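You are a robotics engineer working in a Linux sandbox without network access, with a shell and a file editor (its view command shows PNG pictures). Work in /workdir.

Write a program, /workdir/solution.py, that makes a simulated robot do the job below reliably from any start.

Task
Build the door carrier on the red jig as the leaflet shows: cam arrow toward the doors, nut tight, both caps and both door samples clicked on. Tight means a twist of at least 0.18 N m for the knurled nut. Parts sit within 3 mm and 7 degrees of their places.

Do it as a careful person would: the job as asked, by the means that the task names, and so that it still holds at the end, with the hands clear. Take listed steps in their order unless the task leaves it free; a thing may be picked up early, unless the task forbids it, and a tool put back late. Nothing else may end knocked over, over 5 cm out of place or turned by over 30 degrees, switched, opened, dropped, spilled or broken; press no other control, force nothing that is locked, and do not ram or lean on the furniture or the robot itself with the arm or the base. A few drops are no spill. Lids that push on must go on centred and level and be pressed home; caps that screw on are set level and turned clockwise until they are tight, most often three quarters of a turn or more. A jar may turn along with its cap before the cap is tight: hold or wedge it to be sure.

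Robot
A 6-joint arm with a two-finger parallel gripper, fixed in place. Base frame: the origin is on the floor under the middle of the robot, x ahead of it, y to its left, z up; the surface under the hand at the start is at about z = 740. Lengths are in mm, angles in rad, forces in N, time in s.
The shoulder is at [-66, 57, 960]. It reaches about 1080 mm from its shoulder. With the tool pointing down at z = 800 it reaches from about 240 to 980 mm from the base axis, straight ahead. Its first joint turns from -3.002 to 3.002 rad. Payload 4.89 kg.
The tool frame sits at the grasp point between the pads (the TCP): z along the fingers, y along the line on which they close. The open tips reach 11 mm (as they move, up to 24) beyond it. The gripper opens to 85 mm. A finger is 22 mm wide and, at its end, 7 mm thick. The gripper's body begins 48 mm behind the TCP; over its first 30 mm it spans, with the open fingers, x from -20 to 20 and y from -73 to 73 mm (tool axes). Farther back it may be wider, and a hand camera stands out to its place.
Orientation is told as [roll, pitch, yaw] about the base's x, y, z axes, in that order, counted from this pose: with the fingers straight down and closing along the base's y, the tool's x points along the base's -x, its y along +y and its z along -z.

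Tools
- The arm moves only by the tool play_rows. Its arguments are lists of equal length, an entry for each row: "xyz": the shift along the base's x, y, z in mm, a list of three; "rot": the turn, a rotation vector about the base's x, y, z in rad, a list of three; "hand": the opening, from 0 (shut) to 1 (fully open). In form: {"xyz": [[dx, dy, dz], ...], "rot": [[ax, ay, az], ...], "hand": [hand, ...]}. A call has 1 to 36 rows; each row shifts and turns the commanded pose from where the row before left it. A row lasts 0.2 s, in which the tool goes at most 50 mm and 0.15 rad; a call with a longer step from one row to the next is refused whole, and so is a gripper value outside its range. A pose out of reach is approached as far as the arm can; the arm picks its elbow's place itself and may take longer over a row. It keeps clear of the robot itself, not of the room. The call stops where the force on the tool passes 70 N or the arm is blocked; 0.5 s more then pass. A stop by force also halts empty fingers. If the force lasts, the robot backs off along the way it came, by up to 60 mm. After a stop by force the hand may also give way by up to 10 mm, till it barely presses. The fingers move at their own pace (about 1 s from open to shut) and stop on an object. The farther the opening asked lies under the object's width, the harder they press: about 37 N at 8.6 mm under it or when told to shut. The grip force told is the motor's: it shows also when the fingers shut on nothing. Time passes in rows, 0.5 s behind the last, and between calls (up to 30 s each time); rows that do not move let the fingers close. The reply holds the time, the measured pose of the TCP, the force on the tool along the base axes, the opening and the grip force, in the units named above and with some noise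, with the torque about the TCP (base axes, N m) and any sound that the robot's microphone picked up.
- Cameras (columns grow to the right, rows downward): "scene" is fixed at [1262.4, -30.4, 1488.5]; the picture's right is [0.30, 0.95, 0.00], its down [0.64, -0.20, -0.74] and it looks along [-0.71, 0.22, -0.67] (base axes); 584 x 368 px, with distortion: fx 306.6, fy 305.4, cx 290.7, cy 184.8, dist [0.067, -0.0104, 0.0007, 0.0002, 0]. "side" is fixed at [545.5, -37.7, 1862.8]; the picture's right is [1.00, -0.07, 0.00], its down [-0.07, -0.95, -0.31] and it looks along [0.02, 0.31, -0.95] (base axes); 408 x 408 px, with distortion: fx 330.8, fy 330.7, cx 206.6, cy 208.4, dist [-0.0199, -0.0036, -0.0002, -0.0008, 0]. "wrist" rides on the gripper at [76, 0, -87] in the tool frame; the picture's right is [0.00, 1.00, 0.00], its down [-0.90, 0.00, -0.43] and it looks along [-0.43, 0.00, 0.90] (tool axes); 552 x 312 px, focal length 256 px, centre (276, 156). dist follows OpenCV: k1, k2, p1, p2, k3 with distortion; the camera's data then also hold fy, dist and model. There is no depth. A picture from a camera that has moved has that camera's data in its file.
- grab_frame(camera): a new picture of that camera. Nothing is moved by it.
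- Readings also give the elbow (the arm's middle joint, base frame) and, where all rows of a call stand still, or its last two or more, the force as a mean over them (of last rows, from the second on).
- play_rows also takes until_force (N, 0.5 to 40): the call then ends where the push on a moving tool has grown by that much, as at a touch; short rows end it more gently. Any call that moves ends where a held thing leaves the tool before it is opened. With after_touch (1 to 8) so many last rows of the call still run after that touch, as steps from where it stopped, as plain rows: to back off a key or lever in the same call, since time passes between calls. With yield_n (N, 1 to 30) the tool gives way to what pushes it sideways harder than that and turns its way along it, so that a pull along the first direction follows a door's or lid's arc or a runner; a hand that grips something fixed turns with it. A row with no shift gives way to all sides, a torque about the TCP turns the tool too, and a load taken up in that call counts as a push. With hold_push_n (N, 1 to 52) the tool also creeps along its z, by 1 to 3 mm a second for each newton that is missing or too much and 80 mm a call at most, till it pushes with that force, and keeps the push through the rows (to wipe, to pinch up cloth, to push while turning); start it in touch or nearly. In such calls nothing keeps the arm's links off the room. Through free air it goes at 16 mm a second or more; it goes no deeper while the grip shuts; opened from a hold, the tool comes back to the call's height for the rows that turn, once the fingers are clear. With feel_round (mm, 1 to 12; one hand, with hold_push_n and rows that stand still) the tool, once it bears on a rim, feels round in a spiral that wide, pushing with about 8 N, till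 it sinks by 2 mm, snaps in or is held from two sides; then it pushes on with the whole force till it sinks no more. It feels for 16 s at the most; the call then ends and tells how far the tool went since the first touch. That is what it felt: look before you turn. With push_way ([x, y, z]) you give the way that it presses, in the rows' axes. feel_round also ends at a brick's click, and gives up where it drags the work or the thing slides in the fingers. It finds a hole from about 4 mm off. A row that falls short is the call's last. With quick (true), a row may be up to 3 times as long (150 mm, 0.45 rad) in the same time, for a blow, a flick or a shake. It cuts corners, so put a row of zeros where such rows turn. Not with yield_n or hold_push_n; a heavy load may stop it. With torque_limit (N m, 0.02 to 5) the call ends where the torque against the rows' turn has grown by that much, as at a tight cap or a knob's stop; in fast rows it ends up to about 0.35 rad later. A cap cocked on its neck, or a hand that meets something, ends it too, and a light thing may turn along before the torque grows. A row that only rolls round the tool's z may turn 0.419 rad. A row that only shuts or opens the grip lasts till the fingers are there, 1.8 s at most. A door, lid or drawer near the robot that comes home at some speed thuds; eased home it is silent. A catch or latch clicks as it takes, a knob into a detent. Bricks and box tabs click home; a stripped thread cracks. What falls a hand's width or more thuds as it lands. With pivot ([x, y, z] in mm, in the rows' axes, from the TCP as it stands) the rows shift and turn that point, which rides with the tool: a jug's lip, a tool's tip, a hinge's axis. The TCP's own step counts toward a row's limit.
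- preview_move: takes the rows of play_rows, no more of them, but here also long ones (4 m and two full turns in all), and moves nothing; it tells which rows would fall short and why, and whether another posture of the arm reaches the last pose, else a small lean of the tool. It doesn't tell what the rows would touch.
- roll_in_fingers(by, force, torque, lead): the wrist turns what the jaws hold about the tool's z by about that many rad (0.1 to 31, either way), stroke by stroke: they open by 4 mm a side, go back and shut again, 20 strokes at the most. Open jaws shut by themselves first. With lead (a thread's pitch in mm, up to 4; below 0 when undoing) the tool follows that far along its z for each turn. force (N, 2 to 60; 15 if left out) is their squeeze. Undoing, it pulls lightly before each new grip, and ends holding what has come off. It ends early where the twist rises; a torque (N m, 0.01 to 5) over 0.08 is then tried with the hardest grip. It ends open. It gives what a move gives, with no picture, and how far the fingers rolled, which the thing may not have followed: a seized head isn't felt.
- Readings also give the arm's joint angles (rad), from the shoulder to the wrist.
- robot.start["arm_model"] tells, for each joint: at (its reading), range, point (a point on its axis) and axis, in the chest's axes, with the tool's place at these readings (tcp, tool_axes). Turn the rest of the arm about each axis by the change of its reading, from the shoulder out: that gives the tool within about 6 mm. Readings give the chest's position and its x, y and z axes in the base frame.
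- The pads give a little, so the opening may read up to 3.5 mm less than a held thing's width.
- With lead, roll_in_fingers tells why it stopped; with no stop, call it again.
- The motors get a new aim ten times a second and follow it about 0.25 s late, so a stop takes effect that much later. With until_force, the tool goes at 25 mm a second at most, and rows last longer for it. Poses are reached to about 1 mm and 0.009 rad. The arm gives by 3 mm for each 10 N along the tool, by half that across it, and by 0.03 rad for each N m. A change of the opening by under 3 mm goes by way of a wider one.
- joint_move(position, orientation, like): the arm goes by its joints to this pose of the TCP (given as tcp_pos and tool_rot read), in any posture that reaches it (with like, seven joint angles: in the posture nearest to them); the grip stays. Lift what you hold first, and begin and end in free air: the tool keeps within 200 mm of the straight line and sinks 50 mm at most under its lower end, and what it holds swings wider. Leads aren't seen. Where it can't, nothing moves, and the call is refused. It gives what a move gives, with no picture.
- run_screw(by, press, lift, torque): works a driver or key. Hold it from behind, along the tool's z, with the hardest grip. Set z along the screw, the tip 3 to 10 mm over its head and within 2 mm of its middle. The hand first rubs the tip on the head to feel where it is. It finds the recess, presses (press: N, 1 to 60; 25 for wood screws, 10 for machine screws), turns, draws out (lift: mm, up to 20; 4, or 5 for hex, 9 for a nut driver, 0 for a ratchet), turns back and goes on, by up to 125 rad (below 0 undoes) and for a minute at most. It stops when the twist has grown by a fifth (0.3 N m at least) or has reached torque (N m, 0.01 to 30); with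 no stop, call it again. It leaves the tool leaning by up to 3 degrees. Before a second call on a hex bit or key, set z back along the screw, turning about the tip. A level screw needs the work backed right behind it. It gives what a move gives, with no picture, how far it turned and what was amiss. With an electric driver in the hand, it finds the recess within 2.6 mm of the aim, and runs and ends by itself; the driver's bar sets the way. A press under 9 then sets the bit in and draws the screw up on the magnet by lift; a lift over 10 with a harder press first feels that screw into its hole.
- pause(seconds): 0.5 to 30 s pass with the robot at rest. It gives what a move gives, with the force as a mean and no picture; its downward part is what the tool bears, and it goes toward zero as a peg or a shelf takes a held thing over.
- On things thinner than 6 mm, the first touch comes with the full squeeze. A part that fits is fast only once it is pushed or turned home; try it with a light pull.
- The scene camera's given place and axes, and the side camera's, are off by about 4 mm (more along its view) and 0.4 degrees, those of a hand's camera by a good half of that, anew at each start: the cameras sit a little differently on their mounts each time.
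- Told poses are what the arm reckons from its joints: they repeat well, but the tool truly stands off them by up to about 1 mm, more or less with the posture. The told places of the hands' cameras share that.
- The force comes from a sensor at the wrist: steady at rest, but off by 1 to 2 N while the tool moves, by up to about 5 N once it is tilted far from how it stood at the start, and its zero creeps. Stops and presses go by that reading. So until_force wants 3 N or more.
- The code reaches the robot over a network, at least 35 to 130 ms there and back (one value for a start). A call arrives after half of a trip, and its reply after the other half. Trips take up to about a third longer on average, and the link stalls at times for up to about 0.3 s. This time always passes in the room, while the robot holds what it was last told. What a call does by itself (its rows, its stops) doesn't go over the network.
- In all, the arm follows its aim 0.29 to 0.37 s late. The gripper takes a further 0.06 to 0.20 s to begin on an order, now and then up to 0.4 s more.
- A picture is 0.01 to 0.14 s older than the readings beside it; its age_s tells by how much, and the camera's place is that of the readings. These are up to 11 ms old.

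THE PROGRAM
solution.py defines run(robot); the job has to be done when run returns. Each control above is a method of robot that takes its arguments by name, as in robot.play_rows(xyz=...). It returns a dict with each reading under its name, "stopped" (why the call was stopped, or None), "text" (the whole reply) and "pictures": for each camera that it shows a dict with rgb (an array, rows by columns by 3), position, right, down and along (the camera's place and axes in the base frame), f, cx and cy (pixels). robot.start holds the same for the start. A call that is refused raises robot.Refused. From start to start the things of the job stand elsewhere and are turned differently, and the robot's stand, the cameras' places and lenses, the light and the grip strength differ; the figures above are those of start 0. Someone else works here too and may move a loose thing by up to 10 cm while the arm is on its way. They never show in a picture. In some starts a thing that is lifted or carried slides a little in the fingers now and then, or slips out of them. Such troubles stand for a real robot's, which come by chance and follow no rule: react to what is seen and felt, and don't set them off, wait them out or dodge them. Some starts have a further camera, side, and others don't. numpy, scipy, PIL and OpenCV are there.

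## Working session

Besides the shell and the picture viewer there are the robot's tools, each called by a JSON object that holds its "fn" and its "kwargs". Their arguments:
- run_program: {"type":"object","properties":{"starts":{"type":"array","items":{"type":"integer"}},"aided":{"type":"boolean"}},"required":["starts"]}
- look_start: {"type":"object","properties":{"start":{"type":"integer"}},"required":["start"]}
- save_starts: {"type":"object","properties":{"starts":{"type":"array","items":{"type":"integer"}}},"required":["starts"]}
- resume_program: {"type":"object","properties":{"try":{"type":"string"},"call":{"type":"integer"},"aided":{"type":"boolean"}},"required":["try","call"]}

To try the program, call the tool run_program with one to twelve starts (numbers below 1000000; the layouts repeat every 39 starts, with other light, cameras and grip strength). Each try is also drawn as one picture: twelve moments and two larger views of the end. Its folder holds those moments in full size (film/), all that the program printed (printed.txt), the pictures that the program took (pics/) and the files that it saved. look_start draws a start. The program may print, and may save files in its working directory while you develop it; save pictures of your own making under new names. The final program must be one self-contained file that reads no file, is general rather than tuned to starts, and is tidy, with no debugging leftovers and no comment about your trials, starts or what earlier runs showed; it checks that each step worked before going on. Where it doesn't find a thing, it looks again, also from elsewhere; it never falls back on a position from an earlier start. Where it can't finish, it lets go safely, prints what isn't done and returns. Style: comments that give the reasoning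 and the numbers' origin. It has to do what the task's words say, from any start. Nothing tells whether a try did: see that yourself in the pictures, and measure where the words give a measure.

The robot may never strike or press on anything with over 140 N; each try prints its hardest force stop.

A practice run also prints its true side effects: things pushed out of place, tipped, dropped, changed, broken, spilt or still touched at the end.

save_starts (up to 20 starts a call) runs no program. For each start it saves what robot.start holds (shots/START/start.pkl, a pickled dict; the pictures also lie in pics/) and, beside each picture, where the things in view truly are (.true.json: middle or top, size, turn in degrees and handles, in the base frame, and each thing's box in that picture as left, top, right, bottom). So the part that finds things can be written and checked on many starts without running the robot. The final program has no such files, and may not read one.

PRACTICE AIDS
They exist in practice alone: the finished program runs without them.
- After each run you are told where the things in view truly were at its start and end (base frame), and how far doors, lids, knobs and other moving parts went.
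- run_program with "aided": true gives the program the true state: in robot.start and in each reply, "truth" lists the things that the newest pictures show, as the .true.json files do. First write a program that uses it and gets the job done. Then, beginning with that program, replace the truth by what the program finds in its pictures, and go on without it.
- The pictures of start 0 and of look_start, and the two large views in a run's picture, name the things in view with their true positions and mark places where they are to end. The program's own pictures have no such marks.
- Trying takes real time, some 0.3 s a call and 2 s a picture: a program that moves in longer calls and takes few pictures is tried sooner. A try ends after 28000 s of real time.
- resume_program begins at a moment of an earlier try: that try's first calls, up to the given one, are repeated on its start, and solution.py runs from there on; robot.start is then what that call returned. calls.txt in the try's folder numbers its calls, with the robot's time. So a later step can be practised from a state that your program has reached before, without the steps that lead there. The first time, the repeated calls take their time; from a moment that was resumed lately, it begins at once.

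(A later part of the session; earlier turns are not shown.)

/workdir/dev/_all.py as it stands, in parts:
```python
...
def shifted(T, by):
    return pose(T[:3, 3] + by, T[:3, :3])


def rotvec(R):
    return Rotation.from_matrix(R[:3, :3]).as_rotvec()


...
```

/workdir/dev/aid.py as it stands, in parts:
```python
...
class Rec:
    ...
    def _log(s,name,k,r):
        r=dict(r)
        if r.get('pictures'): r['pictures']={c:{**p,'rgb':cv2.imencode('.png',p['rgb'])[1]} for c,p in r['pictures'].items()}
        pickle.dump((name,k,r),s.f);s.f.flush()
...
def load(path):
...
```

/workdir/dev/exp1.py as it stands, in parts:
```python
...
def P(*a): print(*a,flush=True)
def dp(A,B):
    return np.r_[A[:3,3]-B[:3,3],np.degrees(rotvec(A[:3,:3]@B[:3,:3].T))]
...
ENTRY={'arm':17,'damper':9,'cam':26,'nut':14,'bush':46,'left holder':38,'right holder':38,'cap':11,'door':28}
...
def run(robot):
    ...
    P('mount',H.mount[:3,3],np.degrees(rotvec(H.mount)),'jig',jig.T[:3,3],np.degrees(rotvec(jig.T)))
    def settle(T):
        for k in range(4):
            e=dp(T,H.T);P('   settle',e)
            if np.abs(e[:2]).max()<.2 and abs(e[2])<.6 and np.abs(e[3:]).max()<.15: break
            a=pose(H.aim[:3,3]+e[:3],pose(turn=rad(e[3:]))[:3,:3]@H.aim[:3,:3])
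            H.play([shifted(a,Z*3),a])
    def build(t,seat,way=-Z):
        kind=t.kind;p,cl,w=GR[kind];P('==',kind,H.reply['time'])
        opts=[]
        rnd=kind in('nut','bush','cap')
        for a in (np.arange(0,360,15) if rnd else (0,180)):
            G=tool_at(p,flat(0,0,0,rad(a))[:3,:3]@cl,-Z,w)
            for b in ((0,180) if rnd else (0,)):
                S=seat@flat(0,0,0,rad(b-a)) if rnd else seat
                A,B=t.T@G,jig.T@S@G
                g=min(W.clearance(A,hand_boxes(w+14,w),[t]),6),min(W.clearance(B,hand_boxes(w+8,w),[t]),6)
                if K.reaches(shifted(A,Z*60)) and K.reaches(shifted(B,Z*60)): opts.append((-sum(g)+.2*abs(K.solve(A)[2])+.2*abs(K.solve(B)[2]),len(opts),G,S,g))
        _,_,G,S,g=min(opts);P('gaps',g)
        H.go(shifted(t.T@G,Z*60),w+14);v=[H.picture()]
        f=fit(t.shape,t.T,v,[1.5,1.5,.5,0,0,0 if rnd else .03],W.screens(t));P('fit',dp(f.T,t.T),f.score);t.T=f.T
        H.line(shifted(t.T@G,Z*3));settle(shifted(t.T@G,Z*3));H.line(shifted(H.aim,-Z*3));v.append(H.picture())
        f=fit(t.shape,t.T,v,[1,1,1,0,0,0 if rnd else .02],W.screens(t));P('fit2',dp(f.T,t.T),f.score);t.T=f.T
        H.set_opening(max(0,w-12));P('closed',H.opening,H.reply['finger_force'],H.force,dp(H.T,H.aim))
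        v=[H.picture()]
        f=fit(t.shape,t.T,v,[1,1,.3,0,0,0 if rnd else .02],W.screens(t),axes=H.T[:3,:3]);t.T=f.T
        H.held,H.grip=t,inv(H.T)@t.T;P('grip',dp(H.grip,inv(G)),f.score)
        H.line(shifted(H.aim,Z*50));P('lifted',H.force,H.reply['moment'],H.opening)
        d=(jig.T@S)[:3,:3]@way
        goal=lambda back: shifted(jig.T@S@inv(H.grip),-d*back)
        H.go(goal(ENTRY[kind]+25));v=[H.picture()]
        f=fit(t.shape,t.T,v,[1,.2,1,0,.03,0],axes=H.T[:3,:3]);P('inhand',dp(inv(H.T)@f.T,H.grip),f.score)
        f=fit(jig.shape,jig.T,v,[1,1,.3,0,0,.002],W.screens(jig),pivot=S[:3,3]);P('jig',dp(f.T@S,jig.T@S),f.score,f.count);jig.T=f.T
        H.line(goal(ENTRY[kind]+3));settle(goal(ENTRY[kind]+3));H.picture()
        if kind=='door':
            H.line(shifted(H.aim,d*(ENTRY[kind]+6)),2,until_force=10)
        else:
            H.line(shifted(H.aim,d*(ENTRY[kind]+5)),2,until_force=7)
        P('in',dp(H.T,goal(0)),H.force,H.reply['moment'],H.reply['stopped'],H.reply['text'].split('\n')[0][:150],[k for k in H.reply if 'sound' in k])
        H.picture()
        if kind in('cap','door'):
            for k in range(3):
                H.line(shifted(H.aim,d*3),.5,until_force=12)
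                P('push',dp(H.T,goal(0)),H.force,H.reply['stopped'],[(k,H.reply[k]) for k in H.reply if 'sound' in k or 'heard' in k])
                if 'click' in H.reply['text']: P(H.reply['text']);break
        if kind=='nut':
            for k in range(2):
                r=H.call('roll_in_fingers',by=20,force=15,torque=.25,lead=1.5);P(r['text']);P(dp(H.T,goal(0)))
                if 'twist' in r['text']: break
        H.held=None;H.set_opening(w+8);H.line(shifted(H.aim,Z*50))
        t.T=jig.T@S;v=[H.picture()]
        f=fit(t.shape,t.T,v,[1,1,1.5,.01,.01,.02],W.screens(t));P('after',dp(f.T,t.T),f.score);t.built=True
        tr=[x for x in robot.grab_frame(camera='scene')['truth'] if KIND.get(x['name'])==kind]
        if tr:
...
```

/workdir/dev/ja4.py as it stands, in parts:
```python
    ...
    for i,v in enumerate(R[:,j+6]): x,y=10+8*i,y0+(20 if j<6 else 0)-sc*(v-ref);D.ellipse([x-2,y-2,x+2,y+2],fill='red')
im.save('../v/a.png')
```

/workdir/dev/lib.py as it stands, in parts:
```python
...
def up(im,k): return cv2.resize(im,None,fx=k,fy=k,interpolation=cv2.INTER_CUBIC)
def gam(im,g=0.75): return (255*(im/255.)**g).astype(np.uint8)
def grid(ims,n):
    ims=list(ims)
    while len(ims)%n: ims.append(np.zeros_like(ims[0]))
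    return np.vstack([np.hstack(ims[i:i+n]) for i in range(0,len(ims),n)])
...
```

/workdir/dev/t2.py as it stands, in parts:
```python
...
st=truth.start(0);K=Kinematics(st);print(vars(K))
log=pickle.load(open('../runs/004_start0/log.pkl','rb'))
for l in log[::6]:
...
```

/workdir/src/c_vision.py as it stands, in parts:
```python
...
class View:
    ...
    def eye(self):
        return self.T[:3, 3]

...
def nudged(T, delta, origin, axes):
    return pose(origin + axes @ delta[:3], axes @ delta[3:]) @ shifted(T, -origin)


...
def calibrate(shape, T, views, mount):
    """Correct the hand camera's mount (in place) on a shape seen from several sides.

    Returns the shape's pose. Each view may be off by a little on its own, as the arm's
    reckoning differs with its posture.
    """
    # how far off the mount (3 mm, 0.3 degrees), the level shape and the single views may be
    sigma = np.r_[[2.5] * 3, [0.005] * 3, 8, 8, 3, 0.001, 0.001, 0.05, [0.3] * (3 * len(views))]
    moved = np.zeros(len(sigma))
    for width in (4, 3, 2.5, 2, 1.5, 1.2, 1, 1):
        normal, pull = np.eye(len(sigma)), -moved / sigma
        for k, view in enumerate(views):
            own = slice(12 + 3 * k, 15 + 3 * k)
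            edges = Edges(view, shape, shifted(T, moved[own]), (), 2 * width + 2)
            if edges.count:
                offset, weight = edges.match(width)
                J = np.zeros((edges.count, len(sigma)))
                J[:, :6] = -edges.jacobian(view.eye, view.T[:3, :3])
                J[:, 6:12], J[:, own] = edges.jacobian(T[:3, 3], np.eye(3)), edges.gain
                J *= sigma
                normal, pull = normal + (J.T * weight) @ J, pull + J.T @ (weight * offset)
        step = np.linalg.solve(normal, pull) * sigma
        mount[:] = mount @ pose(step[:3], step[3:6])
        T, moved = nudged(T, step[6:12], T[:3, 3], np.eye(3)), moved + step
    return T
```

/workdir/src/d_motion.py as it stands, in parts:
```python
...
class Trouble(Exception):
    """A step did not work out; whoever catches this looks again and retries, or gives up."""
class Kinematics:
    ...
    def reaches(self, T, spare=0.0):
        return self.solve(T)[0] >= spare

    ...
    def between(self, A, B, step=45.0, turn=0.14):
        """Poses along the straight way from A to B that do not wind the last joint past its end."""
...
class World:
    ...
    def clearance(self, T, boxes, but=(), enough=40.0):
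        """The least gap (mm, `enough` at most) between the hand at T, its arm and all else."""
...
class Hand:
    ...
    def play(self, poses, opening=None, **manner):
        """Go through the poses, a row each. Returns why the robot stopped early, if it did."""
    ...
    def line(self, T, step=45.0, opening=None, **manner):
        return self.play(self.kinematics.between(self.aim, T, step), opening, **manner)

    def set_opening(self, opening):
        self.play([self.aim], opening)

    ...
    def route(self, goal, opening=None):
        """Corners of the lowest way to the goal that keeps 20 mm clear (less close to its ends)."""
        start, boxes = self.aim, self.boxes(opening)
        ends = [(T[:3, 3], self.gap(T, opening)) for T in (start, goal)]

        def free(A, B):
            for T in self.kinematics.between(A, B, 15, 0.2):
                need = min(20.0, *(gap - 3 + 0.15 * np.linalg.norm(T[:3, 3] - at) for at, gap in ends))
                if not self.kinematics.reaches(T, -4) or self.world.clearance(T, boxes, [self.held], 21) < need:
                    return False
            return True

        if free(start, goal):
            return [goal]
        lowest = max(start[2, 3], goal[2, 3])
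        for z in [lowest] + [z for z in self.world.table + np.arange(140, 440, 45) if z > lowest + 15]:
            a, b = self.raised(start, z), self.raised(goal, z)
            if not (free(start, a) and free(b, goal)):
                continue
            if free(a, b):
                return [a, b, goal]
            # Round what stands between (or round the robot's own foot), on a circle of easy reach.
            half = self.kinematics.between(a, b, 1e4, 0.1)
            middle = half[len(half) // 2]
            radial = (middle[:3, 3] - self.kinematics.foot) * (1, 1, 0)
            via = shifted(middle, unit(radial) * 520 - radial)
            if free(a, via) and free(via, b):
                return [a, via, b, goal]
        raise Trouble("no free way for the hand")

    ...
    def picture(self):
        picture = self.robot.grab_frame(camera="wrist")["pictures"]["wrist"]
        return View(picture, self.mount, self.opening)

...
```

View /workdir/v/a.png

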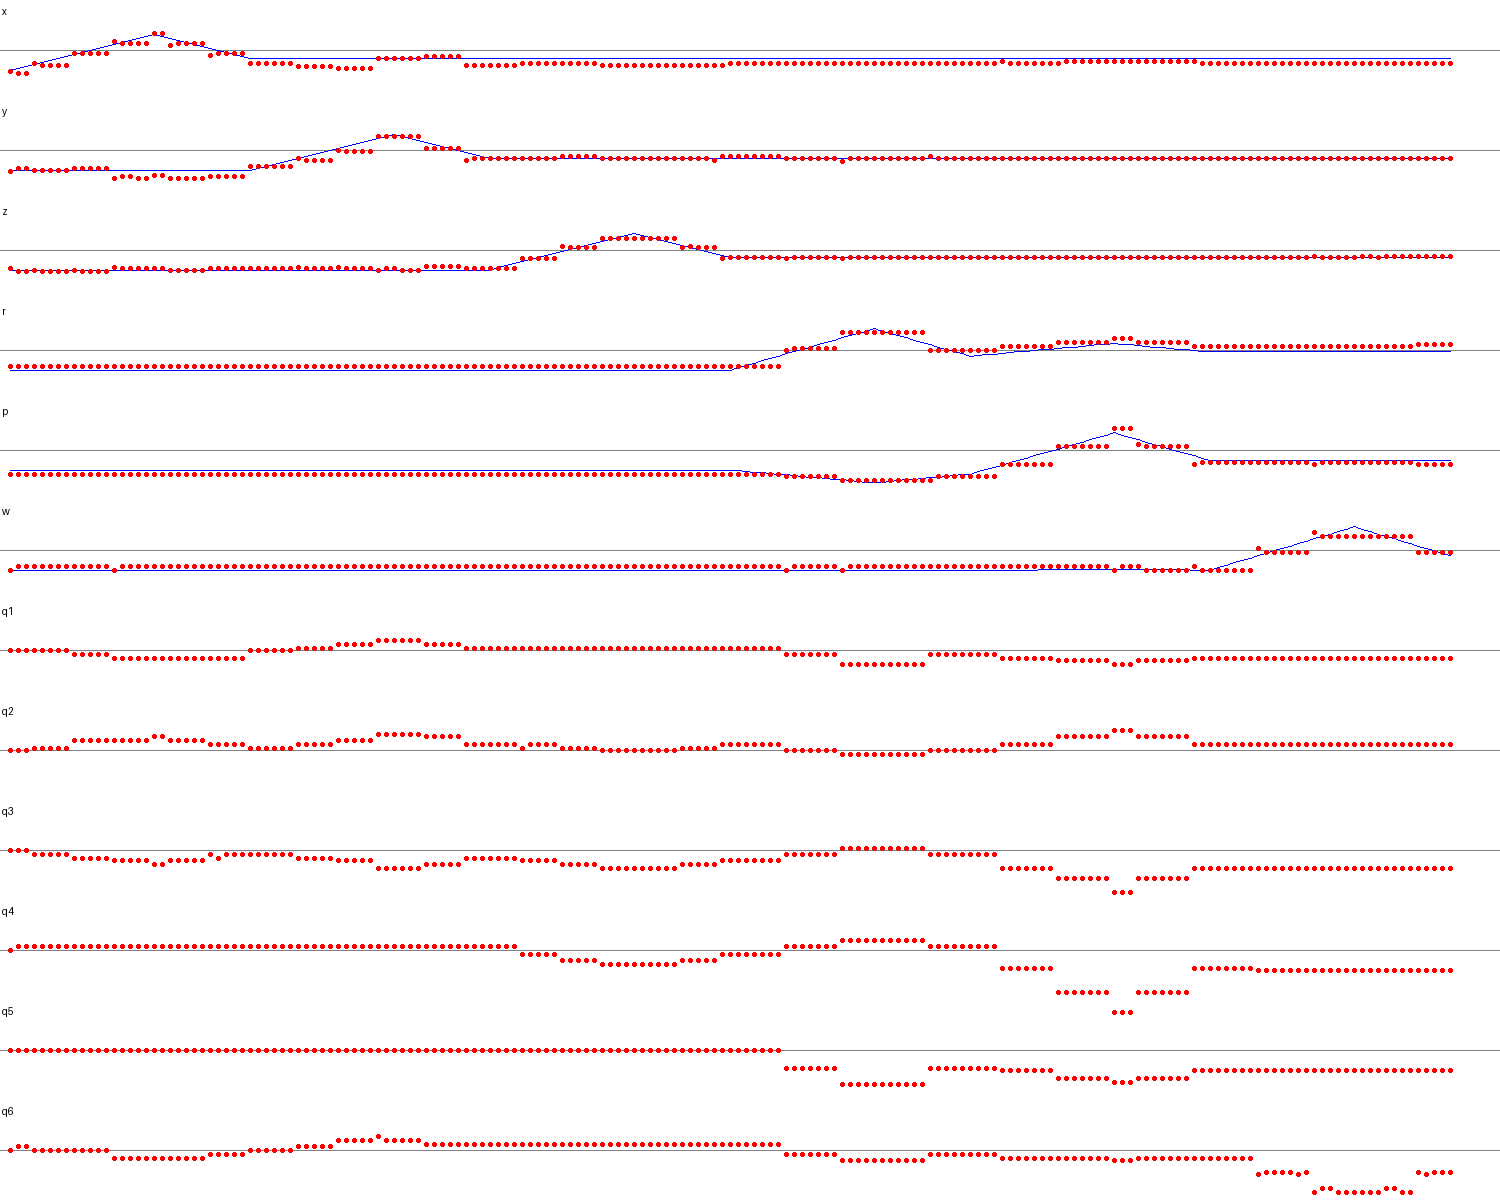

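```bash
cd /workdir; python - <<'E'
p='src/c_vision.py';s=open(p).read()
s=s.replace("8, 8, 3, 0.001","8, 8, 0.4, 0.001")
open(p,'w').write(s)
p='src/d_motion.py';s=open(p).read()
old=s[s.index("        def free(A, B):"):s.index("        if free(start, goal):")]
s=s.replace(old,'''        def free(A, B):
            for T in self.kinematics.between(A, B, 15, 0.2):
                need = min(20.0, *(min(gap, 8) - 2 + 0.15 * np.hypot(*(T[:2, 3] - at[:2])) for at, gap in ends))
                if not self.kinematics.reaches(T, -4) or self.world.clearance(T, boxes, [self.held], 21) < need:
                    return False
            return True

''')
s=s.replace('''    def set_opening(self, opening):''','''    def settle(self, goal):
        """Bring the measured pose as near to a close goal as the robot can.

        Its aim moves in whole steps of 1 mm and 0.009 rad, so whole steps are asked for.
        """
        for _ in range(3):
            shift = np.round(goal[:3, 3] - self.T[:3, 3])
            turn = np.round(rotvec(goal[:3, :3] @ self.T[:3, :3].T) / 0.009) * 0.009
            if np.abs(goal[:3, 3] - self.T[:3, 3]).max() < 0.62 and np.abs(rotvec(goal @ inv(self.T))).max() < 0.0055:
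                break
            if self.line(nudged(self.aim, np.r_[shift, turn], self.aim[:3, 3], np.eye(3)), 25):
                raise Trouble(f"the hand was stopped: {self.reply['stopped']}")

    def set_opening(self, opening):''')
open(p,'w').write(s)
p='dev/exp1.py';s=open(p).read()
old=s[s.index("    def settle(T):"):s.index("    def build(")]
s=s.replace(old,'''    def settle(T):
        n=robot.n;H.settle(T);P('   settle',robot.n-n,dp(H.T,T))
''')
s=s.replace("H.line(shifted(t.T@G,Z*3));settle(shifted(t.T@G,Z*3));H.line(shifted(H.aim,-Z*3));","settle(shifted(t.T@G,Z*12));H.line(shifted(H.aim,-Z*12));")
s=s.replace("H.line(goal(ENTRY[kind]+3));settle(goal(ENTRY[kind]+3));H.picture()","settle(goal(ENTRY[kind]+3))")
s=s.replace("""        H.picture()
        if kind in('cap','door'):""","""        H.picture()
        if kind not in('cap','door','nut') and dp(H.T,goal(0))[2]>2:
            H.play([H.aim]*2,hold_push_n=10,feel_round=3);P('felt',dp(H.T,goal(0)),H.force,H.reply['stopped'],H.reply['text'].split('tcp_pos')[0]);H.picture()
        if kind in('cap','door'):""")
s=s.replace("for k in range(3):\n                H.line(shifted(H.aim,d*3),.5,until_force=12)","for k in range(4):\n                H.line(shifted(H.aim,d*8),1,until_force=(15,22,30,38)[k])")
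s=s.replace("if 'click' in H.reply['text']: P(H.reply['text']);break","if 'click' in H.reply['text']: P(H.reply['text']);H.picture();break")
s=s.replace("if kind in('cap','door'):","if 'click' in H.reply['text']: P(H.reply['text'])\n        elif kind in('cap','door'):")
open(p,'w').write(s)
E
cat > solution.py <<'E'
import sys; sys.path.insert(0,'/workdir/dev')
from exp1 import run
E
```

```text
(no output)
```

{"fn": "run_program", "kwargs": {"starts": [6,8], "aided": true}}

```text
start 6: the program crashed; ended at 332 s after 153 calls; force stops 0; side effects: none; picture: runs/009_start6/film.png
truly, at the start (base frame, mm): carrier jig middle [552.0, 425.0, 809.0], turned -45.0 degrees; carrier arm middle [312.0, 504.0, 791.0], turned -133.0 degrees; damper middle [116.0, 674.0, 749.0], turned 111.0 degrees; pivot bush middle [217.0, 770.0, 744.0], turned 122.0 degrees; left door holder middle [153.0, 561.0, 765.0], turned 137.0 degrees; carrier arm middle [659.0, 198.0, 791.0], turned -138.0 degrees; damper middle [519.0, 93.0, 749.0], turned 155.0 degrees; pivot bush middle [739.0, 301.0, 756.0], turned -157.0 degrees; right door holder middle [711.0, 38.0, 765.0], turned 132.0 degrees; cam middle [402.0, 668.0, 758.0], turned -48.0 degrees; pivot cap middle [410.0, 363.0, 747.0], turned 81.0 degrees; door sample middle [306.0, 691.0, 802.0], turned -133.0 degrees; pivot cap middle [633.0, 79.0, 759.0], turned -103.0 degrees; door sample middle [846.0, 187.0, 802.0], turned 42.0 degrees; knurled nut middle [821.0, 13.0, 747.0], turned -38.0 degrees; parts board middle [279.0, 586.0, 762.0], turned -43.0 degrees
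truly, at the end (base frame, mm): carrier jig middle [552.0, 425.0, 809.0], turned -45.0 degrees; carrier arm middle [587.0, 328.0, 847.0], turned -90.0 degrees; damper middle [647.0, 464.0, 849.0], turned -45.0 degrees; pivot bush middle [588.0, 238.0, 835.0], turned 142.0 degrees; left door holder middle [153.0, 561.0, 765.0], turned 137.0 degrees; carrier arm middle [455.0, 459.0, 847.0], turned -180.0 degrees; damper middle [590.0, 519.0, 849.0], turned 135.0 degrees; pivot bush middle [413.0, 420.0, 755.0], turned 135.0 degrees; right door holder middle [711.0, 38.0, 765.0], turned 132.0 degrees; cam middle [582.0, 455.0, 859.0], turned -45.0 degrees; pivot cap middle [410.0, 363.0, 747.0], turned 81.0 degrees; door sample middle [306.0, 691.0, 802.0], turned -133.0 degrees; pivot cap middle [633.0, 79.0, 759.0], turned -103.0 degrees; door sample middle [846.0, 187.0, 802.0], turned 42.0 degrees; knurled nut middle [587.0, 460.0, 874.0], turned -154.0 degrees; parts board middle [279.0, 586.0, 762.0], turned -43.0 degrees
0.01]
opening: 51.2
finger_force: 0.0
joint angles: [0.527, 0.595, 0.0, 1.447, 2.039, 1.576, 2.716]
elbow: [262.9, 126.0, 1311.9]
chest position: [-0.1, -0.0, 959.9]
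chest axes: [[1.0, 0.0, 0.0], [0.0, 1.0, 0.0], [0.0, 0.0, 1.0]]
fingers rolled: 15.708
strokes: 6
[  0.55  -0.21   1.66  -0.62  -0.21 -80.5 ]
after [-0.66 -0.53  0.09 -0.03 -0.01  0.05] 0.6960643525189678
truth [  0.07  -0.03 134.26] [  0.   0. 132.] -154.0 0
== bush 289.1
gaps (np.float64(1.5000000000001137), np.float64(1.3782575372082704))
fit [-0.84  0.85 -0.28  0.    0.    0.  ] 0.7058672872567548
   settle 1 [ 0.44  0.25  0.06 -0.13 -0.25 -0.01]
fit2 [ 0.09  0.57 -0.73  0.    0.    0.  ] 0.6810100442978502
closed 26.0 35.7 [-0.3  0.4  0.6] [-0.1  -0.3   0.49 -0.03  0.21 -0.01]
grip [-0.99  0.81  1.54 -0.29  0.11 -0.01] 0.6591297512330722
lifted [ 0.5  0.1 -0.8] [-0.02, 0.07, -0.02] 25.6
inhand [-0.34 -0.18  0.5   0.    0.55  0.  ] 0.6851951640133751
jig [ 0.2   0.53 -0.04  0.   -0.   -0.04] 0.6785587322605744 216
   settle 1 [ 0.37  0.59  0.6  -0.12  0.05  0.19]
in [ 0.13  0.33 -0.7   0.05 -0.07  0.25] [-1.3 -0.2  4.8] [-0.06, -0.04, 0.0] None time: 314.5 []
after [ 0.97  0.27 -0.02 -0.03  0.01 -0.  ] 0.7808779054692945
truth [ 158.2  -156.67   95.55] [ 156.98 -156.98   94.5 ] 142.0 0
== bush 317.5
gaps (np.float64(2.0000000000000284), np.float64(1.0409947581252084))
fit [ 0.07  0.4  -0.04  0.    0.    0.  ] 0.6362637053565434
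   settle 1 [ 0.43  0.3  -0.07 -0.14  0.15 -0.21]
fit2 [ 0.07  0.26 -1.01  0.    0.    0.  ] 0.5912475522590515
closed 25.2 35.2 [-0.2  0.   0.6] [ 0.2  -0.4  -0.11 -0.01  0.11 -0.21]
grip [ 0.05  0.82  1.96  0.   -0.11 -0.72] 0.5150437773470268
lifted [-0.5 -0.7 -0.3] [0.1, -0.1, -0.01] 25.2
Traceback (most recent call last):
  File "/workdir/dev/exp1.py", line 82, in run
    for s in (1,-1): build(nxt('bush'),pivot(s))
                     ~~~~~^^^^^^^^^^^^^^^^^^^^^^
  File "/workdir/dev/exp1.py", line 49, in build
    H.go(goal(ENTRY[kind]+25));v=[H.picture()]
    ~~~~^^^^^^^^^^^^^^^^^^^^^^
  File "/workdir/dev/_all.py", line 820, in go
    raise Trouble(f"the hand was stopped on its way: {self.reply['stopped']}")
lib.Trouble: the hand was stopped on its way: stopped in row 16: the held thing left the tool; the commanded pose is now the measured one

start 8: the program crashed; ended at 75 s after 57 calls; force stops 0; side effects: none; picture: runs/009_start8/film.png
truly, at the start (base frame, mm): carrier jig middle [552.0, 425.0, 809.0], turned -45.0 degrees; carrier arm middle [318.0, 516.0, 791.0], turned -136.0 degrees; damper middle [115.0, 654.0, 749.0], turned -2.0 degrees; pivot bush middle [286.0, 793.0, 744.0], turned -151.0 degrees; left door holder middle [162.0, 580.0, 765.0], turned 134.0 degrees; carrier arm middle [633.0, 183.0, 791.0], turned -136.0 degrees; damper middle [727.0, -41.0, 749.0], turned -77.0 degrees; pivot bush middle [820.0, 331.0, 744.0], turned -11.0 degrees; right door holder middle [692.0, 25.0, 765.0], turned 134.0 degrees; cam middle [190.0, 779.0, 746.0], turned -159.0 degrees; pivot cap middle [378.0, 762.0, 747.0], turned 40.0 degrees; door sample middle [320.0, 703.0, 802.0], turned -136.0 degrees; pivot cap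 middle [792.0, 267.0, 759.0], turned 32.0 degrees; door sample middle [820.0, 179.0, 802.0], turned 44.0 degrees; knurled nut middle [591.0, 55.0, 759.0], turned -44.0 degrees; parts board middle [715.0, 151.0, 762.0], turned -46.0 degrees
truly, at the end (base frame, mm): carrier jig middle [552.0, 425.0, 809.0], turned -45.0 degrees; carrier arm middle [587.0, 327.0, 847.0], turned -90.0 degrees; damper middle [87.0, 524.0, 747.0], turned 105.0 degrees; pivot bush middle [286.0, 793.0, 744.0], turned -151.0 degrees; left door holder middle [163.0, 579.0, 765.0], turned 137.0 degrees; carrier arm middle [455.0, 460.0, 847.0], turned 180.0 degrees; damper middle [727.0, -41.0, 749.0], turned -77.0 degrees; pivot bush middle [820.0, 331.0, 744.0], turned -11.0 degrees; right door holder middle [692.0, 25.0, 765.0], turned 134.0 degrees; cam middle [190.0, 779.0, 746.0], turned -159.0 degrees; pivot cap middle [378.0, 762.0, 747.0], turned 40.0 degrees; door sample middle [320.0, 703.0, 802.0], turned -136.0 degrees; pivot cap middle [792.0, 267.0, 759.0], turned 32.0 degrees; door sample middle [820.0, 179.0, 802.0], turned 44.0 degrees; knurled nut middle [591.0, 55.0, 759.0], turned -44.0 degrees; parts board middle [288.0, 599.0, 762.0], turned -46.0 degrees
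0.   0.1 -1.5] [0.05, -0.05, -0.01] 35.9
inhand [ 0.48  0.34 -0.19 -0.   -0.12  0.  ] 0.7940217888841463
jig [ 0.4   0.29 -0.29 -0.   -0.    0.08] 0.7749468081124841 248
   settle 1 [-0.52 -0.    0.32 -0.04 -0.05 -0.07]
in [-0.11  0.73 -1.08  0.19  0.07 -0.07] [-0.6  2.5  0.7] [0.3, -0.02, 0.01] None time: 35.2 []
after [-0.48 -0.36 -0.69  0.35  0.04  0.13] 0.7698629027899063
truth [ 93.76 -94.59 107.39] [ 92.95 -92.95 107.2 ] -90.0 0
== arm 37.9
gaps (np.float64(-8.407850156393888), 6)
fit [ 0.6  -0.38 -0.34  0.    0.   -0.06] 0.8560630125795772
   settle 3 [-0.04 -0.12  0.04  0.28 -0.13  0.23]
fit2 [ 0.4   0.32 -0.38  0.    0.   -0.02] 0.8549768701767546
closed 35.9 37.4 [-0.6  0.   0.9] [-1.38  1.34  1.    0.28 -0.13  0.12]
grip [-1.78 -1.53  1.07  0.11  0.29  0.36] 0.8883326268624012
lifted [-0.3  0.  -1.3] [0.06, -0.1, -0.01] 35.9
inhand [-0.46 -0.24 -0.92 -0.   -0.76 -0.  ] 0.7429168354205824
jig [-0.1  -1.36 -0.02  0.    0.   -0.01] 0.7673786483300526 247
   settle 2 [-0.11  0.16  0.16  0.13 -0.16 -0.31]
in [ 0.1   0.28 -0.54  0.08 -0.05 -0.25] [-0.7 -0.6  5.9] [-0.13, 0.28, 0.03] None time: 58.0 []
after [ 0.31 -0.12 -0.42 -0.01 -0.23 -0.31] 0.7200444832862604
truth [-94.5  -92.79 107.48] [-92.95 -92.95 107.2 ] 180.0 0
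== damper 61.1
gaps (6, np.float64(1.5999999999999162))
fit [ 0.52 -0.97 -0.14  0.    0.    1.52] 0.5593089532049159
   settle 2 [-0.12 -0.26 -0.28  0.29  0.11 -0.04]
fit2 [ 0.46 -0.38 -1.79  0.    0.   -0.14] 0.5779609522968995
closed 14.0 37.9 [-0.5  0.3  0.8] [-1.1   1.27  1.08  0.23  0.23 -0.06]
grip [-0.57 -1.32  1.91  0.23 -0.23  0.05] 0.5566243956378211
lifted [ 0.3  0.2 -0.1] [-0.03, 0.04, -0.01] 14.0
Traceback (most recent call last):
  File "/workdir/dev/exp1.py", line 79, in run
    for s in (1,-1): build(nxt('damper'),flat(33*s,44.7,100,rad(90-90*s)))
                     ~~~~~^^^^^^^^^^^^^^^^^^^^^^^^^^^^^^^^^^^^^^^^^^^^^^^^
  File "/workdir/dev/exp1.py", line 49, in build
    H.go(goal(ENTRY[kind]+25));v=[H.picture()]
    ~~~~^^^^^^^^^^^^^^^^^^^^^^
  File "/workdir/dev/_all.py", line 820, in go
    raise Trouble(f"the hand was stopped on its way: {self.reply['stopped']}")
lib.Trouble: the hand was stopped on its way: stopped in row 10: the held thing left the tool; the commanded pose is now the measured one
```

```bash
cd /workdir; grep -v '^view\|^gaps\|^lifted\|^fit \|^closed' runs/009_start6/printed.txt | cut -c1-260
```

```text
mount [ 0.57  0.87 -3.04] [ 0.01 -0.03  0.04] jig [586.9  460.3  739.67] [  0.08  -0.02 -45.1 ]
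== arm 14.2
   settle 2 [-0.08  0.52 -0.26 -0.04  0.12 -0.04]
fit2 [ 0.38  0.24 -0.23  0.    0.    0.  ] 0.8380996670390022
grip [-0.81  1.11 -0.53 -0.   -0.11 -0.18] 0.8803563088161124
inhand [ 0.13 -0.31 -0.3  -0.   -0.27 -0.  ] 0.7881574524508644
jig [ 0.17  0.22  0.2   0.   -0.   -0.01] 0.8067248480489557 254
   settle 2 [ 0.12  0.03  0.06  0.16 -0.07  0.12]
in [-0.2   0.61  0.26  0.16 -0.07  0.12] [ 0.3  0.2 -1.2] [0.08, 0.1, 0.01] stopped in row 12: the force on the tool changed by as much as was asked; the commanded pose now lies on the row's line, as far along as the tool got time: 34.9 []
after [ 0.3  -0.04 -0.27  0.26 -0.15  0.21] 0.7646446308058963
truth [ 94.52 -92.72 107.29] [ 92.95 -92.95 107.2 ] -90.0 0
== arm 37.3
   settle 3 [ 0.13 -0.29 -0.13  0.18  0.23 -0.04]
fit2 [ 0.15  0.36 -0.19  0.    0.   -0.06] 0.7520870546658716
grip [-0.74  0.48  0.21  0.63  0.29 -0.07] 0.8805895517112339
inhand [-0.24  0.14 -0.66  0.   -1.51 -0.  ] 0.7301325122818926
jig [-0.1  -0.47  0.3  -0.    0.    0.06] 0.7602868283380342 247
   settle 1 [ 0.53 -0.02 -0.46 -0.01 -0.07 -0.11]
in [ 0.41 -0.14  1.94 -0.01  0.62 -0.06] [ 0.7 -0.4 -1.3] [0.08, 0.02, -0.01] stopped in row 12: the force on the tool changed by as much as was asked; the commanded pose now lies on the row's line, as far along as the tool got time: 56.2 []
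after [-0.25 -0.23  0.2   0.02 -0.12 -0.39] 0.653712532352287
truth [-93.2  -93.3  106.95] [-92.95 -92.95 107.2 ] 180.0 0
== damper 58.8
   settle 2 [-0.26 -0.02  0.07 -0.04  0.11 -0.09]
fit2 [-0.34  0.58 -1.78  0.    0.   -0.04] 0.6222474540760787
grip [-1.02  0.54  1.42  0.11  0.   -0.1 ] 0.598454088349739
inhand [ 0.91 -0.32  0.49  0.   -0.47 -0.  ] 0.5888430914422277
jig [-0.12  0.36 -0.2   0.    0.   -0.06] 0.6783202989011244 446
   settle 2 [ 0.18  0.39  0.14  0.14  0.01 -0.  ]
in [ 0.47  0.38  6.44  0.22 -0.07 -0.  ] [0.8 0.4 1.1] [-0.03, 0.07, -0.01] stopped in row 6: the force on the tool changed by as much as was asked; the commanded pose now lies on the row's line, as far along as the tool got time: 80.0 []
felt [ 2.17 -0.32 -2.36 -0.51 -0.07  0.17] [ 0.9 -0.1  2.4] stopped in row 2: it sank and bears again, or is held from two sides; the commanded pose is now the measured one time: 85.2

after [-0.19  0.48 -0.85  0.12  0.1   0.78] 0.7013404942383198
truth [ 39.96  45.23 108.98] [ 39.5  44.7 109.5] -45.0 0
== damper 87.8
   settle 1 [-0.36  0.24 -0.19  0.05  0.1   0.25]
fit2 [ 0.31 -0.02 -0.52  0.    0.   -0.01] 0.6269152213227768
grip [-0.82  0.31  0.37  0.    0.    0.14] 0.6394082023760568
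inhand [-0.21 -0.05 -0.02  0.   -0.62 -0.  ] 0.5889888314213411
jig [-0.15 -0.04 -0.08 -0.    0.    0.16] 0.6041528521283311 392
   settle 1 [ 0.16  0.22  0.06 -0.19 -0.07 -0.12]
in [-0.25  0.01 -1.34 -0.11  0.01 -0.12] [ 0.4 -0.3  3.4] [0.06, 0.07, 0.0] None time: 105.5 []
after [-0.54  0.   -1.24  0.04 -0.15 -0.14] 0.6523915755770439
truth [-39.15  43.83 109.05] [-39.5  44.7 109.5] 135.0 0
== cam 107.9
   settle 3 [-0.27  0.19 -0.44  0.21  0.19  0.04]
fit2 [-0.06 -0.14  0.59  0.    0.   -0.05] 0.7276270798822992
grip [ 0.25  0.66 -0.38 -0.   -0.29  0.09] 0.7562010719148248
inhand [ 0.21 -0.06 -0.33  0.    0.6   0.  ] 0.6531531104728009
jig [ 0.02 -0.08 -0.28  0.   -0.   -0.07] 0.7032275011944167 151
   settle 2 [-0.15 -0.27  0.58 -0.23  0.21  0.13]
in [-0.37 -0.6   2.18 -0.23  0.21  0.13] [-0.2  0.   1.3] [0.02, -0.01, 0.01] stopped in row 16: the force on the tool changed by as much as was asked; the commanded pose now lies on the row's line, as far along as the tool got time: 128.5 []
felt [-1.47 -1.1   2.28  0.34 -0.52 -0.39] [1.6 0.  0.7] stopped in row 2: it sank and bears again, or is held from two sides; the commanded pose is now the measured one time: 133.5

after [-0.67 -0.86  2.44 -0.01  0.09 -0.37] 0.6319591277319957
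truth [  1.04  -7.77 119.41] [  0.    -6.55 118.5 ] -45.0 0
== nut 136.1
   settle 1 [-0.04  0.17 -0.25 -0.09  0.19  0.21]
fit2 [ 0.16  0.08 -0.14  0.    0.    0.  ] 0.6115608933834108
grip [-0.57  0.29 -0.46 -0.11 -0.23  0.09] 0.5971607210920693
inhand [-0.45 -0.07  0.59 -0.    0.09 -0.  ] 0.6077720469162303
jig [ 0.22 -0.15  0.14  0.    0.   -0.07] 0.762892925404208 396
   settle 3 [-0.44  0.41 -0.14  0.14 -0.07  0.18]
in [-0.15  0.09  9.16  0.06  0.01  0.18] [0.9 0.1 0.2] [0.0, 0.09, 0.0] stopped in row 8: the force on the tool changed by as much as was asked; the commanded pose now lies on the row's line, as far along as the tool got time: 156.5 []
time: 221.9
tcp_pos: [586.5, 459.7, 894.2]
tool_rot: [0.009, 0.011, -2.185]
contact_force: [-0.2, -0.4, 0.0]
mean force: [-0.19, -0.1, 0.04]
moment: [0.05, -0.02, 0.0]
opening: 51.2
finger_force: 0.1
joint angles: [0.525, 0.585, 0.0, 1.463, 2.059, 1.574, 2.71]
elbow: [259.1, 124.1, 1315.0]
chest position: [-0.1, -0.0, 959.9]
chest axes: [[1.0, 0.0, 0.0], [0.0, 1.0, 0.0], [0.0, 0.0, 1.0]]
fingers rolled: 17.104
strokes: 6
[  0.05  -0.51   4.66   0.47  -0.56 -80.21]
time: 286.8
tcp_pos: [587.0, 460.0, 891.2]
tool_rot: [0.002, -0.006, -2.19]
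contact_force: [0.1, -0.1, -0.3]
mean force: [0.16, -0.15, -0.51]
moment: [0.01, 0.03, -0.01]
opening: 51.2
finger_force: 0.0
joint angles: [0.527, 0.595, 0.0, 1.447, 2.039, 1.576, 2.716]
elbow: [262.9, 126.0, 1311.9]
chest position: [-0.1, -0.0, 959.9]
chest axes: [[1.0, 0.0, 0.0], [0.0, 1.0, 0.0], [0.0, 0.0, 1.0]]
fingers rolled: 15.708
strokes: 6
[  0.55  -0.21   1.66  -0.62  -0.21 -80.5 ]
after [-0.66 -0.53  0.09 -0.03 -0.01  0.05] 0.6960643525189678
truth [  0.07  -0.03 134.26] [  0.   0. 132.] -154.0 0
== bush 289.1
   settle 1 [ 0.44  0.25  0.06 -0.13 -0.25 -0.01]
fit2 [ 0.09  0.57 -0.73  0.    0.    0.  ] 0.6810100442978502
grip [-0.99  0.81  1.54 -0.29  0.11 -0.01] 0.6591297512330722
inhand [-0.34 -0.18  0.5   0.    0.55  0.  ] 0.6851951640133751
jig [ 0.2   0.53 -0.04  0.   -0.   -0.04] 0.6785587322605744 216
   settle 1 [ 0.37  0.59  0.6  -0.12  0.05  0.19]
in [ 0.13  0.33 -0.7   0.05 -0.07  0.25] [-1.3 -0.2  4.8] [-0.06, -0.04, 0.0] None time: 314.5 []
after [ 0.97  0.27 -0.02 -0.03  0.01 -0.  ] 0.7808779054692945
truth [ 158.2  -156.67   95.55] [ 156.98 -156.98   94.5 ] 142.0 0
== bush 317.5
   settle 1 [ 0.43  0.3  -0.07 -0.14  0.15 -0.21]
fit2 [ 0.07  0.26 -1.01  0.    0.    0.  ] 0.5912475522590515
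grip [ 0.05  0.82  1.96  0.   -0.11 -0.72] 0.5150437773470268
Traceback (most recent call last):
  File "/workdir/dev/exp1.py", line 82, in run
    for s in (1,-1): build(nxt('bush'),pivot(s))
                     ~~~~~^^^^^^^^^^^^^^^^^^^^^^
  File "/workdir/dev/exp1.py", line 49, in build
    H.go(goal(ENTRY[kind]+25));v=[H.picture()]
    ~~~~^^^^^^^^^^^^^^^^^^^^^^
  File "/workdir/dev/_all.py", line 820, in go
    raise Trouble(f"the hand was stopped on its way: {self.reply['stopped']}")
lib.Trouble: the hand was stopped on its way: stopped in row 16: the held thing left the tool; the commanded pose is now the measured one
```

```bash
cd /workdir/dev; cat > t3.py <<'E'
from aid import *
for run in ('009_start8','009_start6'):
    L=load('../runs/'+run)
    n,k,r=L[-1];print(r['text']);print(np.array(k['xyz']).T, k['hand'][0]);print(L[-2][2]['tcp_pos'])
L=load('../runs/009_start6')
pics=[(i,r['pictures']['wrist']['rgb']) for i,(n,k,r) in enumerate(L) if 'wrist' in r.get('pictures',{})]
print([i for i,p in pics])
ims=[]
for i,p in pics[17:49]:
    im=up(gam(p[90:300,146:406,::-1]),1.0).copy();cv2.putText(im,str(i),(3,15),0,.5,(0,255,255),1);ims.append(im)
cv2.imwrite('../v/a.png',grid(ims,7))
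E
python t3.py
```

```text
time: 74.5
tcp_pos: [180.3, 627.7, 971.2]
tool_rot: [0.005, 0.002, -0.106]
contact_force: [1.1, -0.3, 0.6]
moment: [0.0, 0.1, -0.02]
opening: 1.9
finger_force: 0.0
joint angles: [1.171, 0.382, 0.0, 1.559, 1.944, 1.569, 1.278]
elbow: [116.0, 149.0, 1354.0]
joints allow a turn about the tool's z of: [1.745, -4.189]
chest position: [1.1, -0.4, 960.0]
chest axes: [[1.0, -0.0008, -0.001], [0.0008, 1.0, 0.0005], [0.001, -0.0005, 1.0]]
heard: thud
stopped in row 10: the held thing left the tool; the commanded pose is now the measured one
[[  0.     0.     0.     0.     0.     0.    31.38  31.38  31.38  31.38  31.38  31.38  31.38  31.38  31.38  31.38  31.38  31.38  31.38  31.38  31.38  31.38
   31.38   0.     0.     0.     0.  ]
 [  0.     0.     0.     0.     0.     0.   -10.76 -10.76 -10.76 -10.76 -10.76 -10.76 -10.76 -10.76 -10.76 -10.76 -10.76 -10.76 -10.76 -10.76 -10.76 -10.76
  -10.76   0.     0.     0.     0.  ]
 [ 29.42  29.42  29.42  29.42  29.42   0.     0.     0.     0.     0.     0.     0.     0.     0.     0.     0.     0.     0.     0.     0.     0.     0.
    0.     0.   -30.15 -30.15   0.  ]] 0.023529411764705882
[108.2, 653.1, 823.5]
time: 331.6
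tcp_pos: [418.3, 438.1, 927.5]
tool_rot: [0.002, -0.001, 0.005]
contact_force: [-2.0, 0.6, 0.9]
moment: [-0.04, -0.22, -0.02]
opening: 13.6
finger_force: 0.1
joint angles: [0.642, 0.269, 0.0, 1.84, 2.11, 1.569, 0.639]
elbow: [146.1, 73.0, 1369.9]
joints allow a turn about the tool's z of: [2.269, -3.665]
chest position: [-1.2, 0.3, 960.0]
chest axes: [[1.0, 0.0006, 0.0011], [-0.0006, 1.0, -0.0004], [-0.0011, 0.0004, 1.0]]
heard: thud
stopped in row 16: the held thing left the tool; the commanded pose is now the measured one
[[  0.     0.     0.     0.   -31.13 -31.13 -31.13 -31.13 -31.13 -31.13 -31.13 -31.13 -31.13 -31.13 -31.13 -31.13   0.  ]
 [  0.     0.     0.     0.    13.18  13.18  13.18  13.18  13.18  13.18  13.18  13.18  13.18  13.18  13.18  13.18   0.  ]
 [ 33.32  33.32  33.32   0.     0.     0.     0.     0.     0.     0.     0.     0.     0.     0.     0.     0.     0.  ]] 0.16470588235294117
[739.3, 301.8, 827.3]
[0, 2, 4, 6, 8, 10, 14, 16, 19, 23, 26, 29, 34, 36, 39, 42, 45, 48, 52, 54, 57, 61, 63, 66, 69, 72, 74, 77, 80, 83, 86, 91, 93, 96, 100, 102, 105, 108, 111, 113, 116, 121, 126, 129, 132, 134, 137, 140, 143, 146, 149, 151]
```

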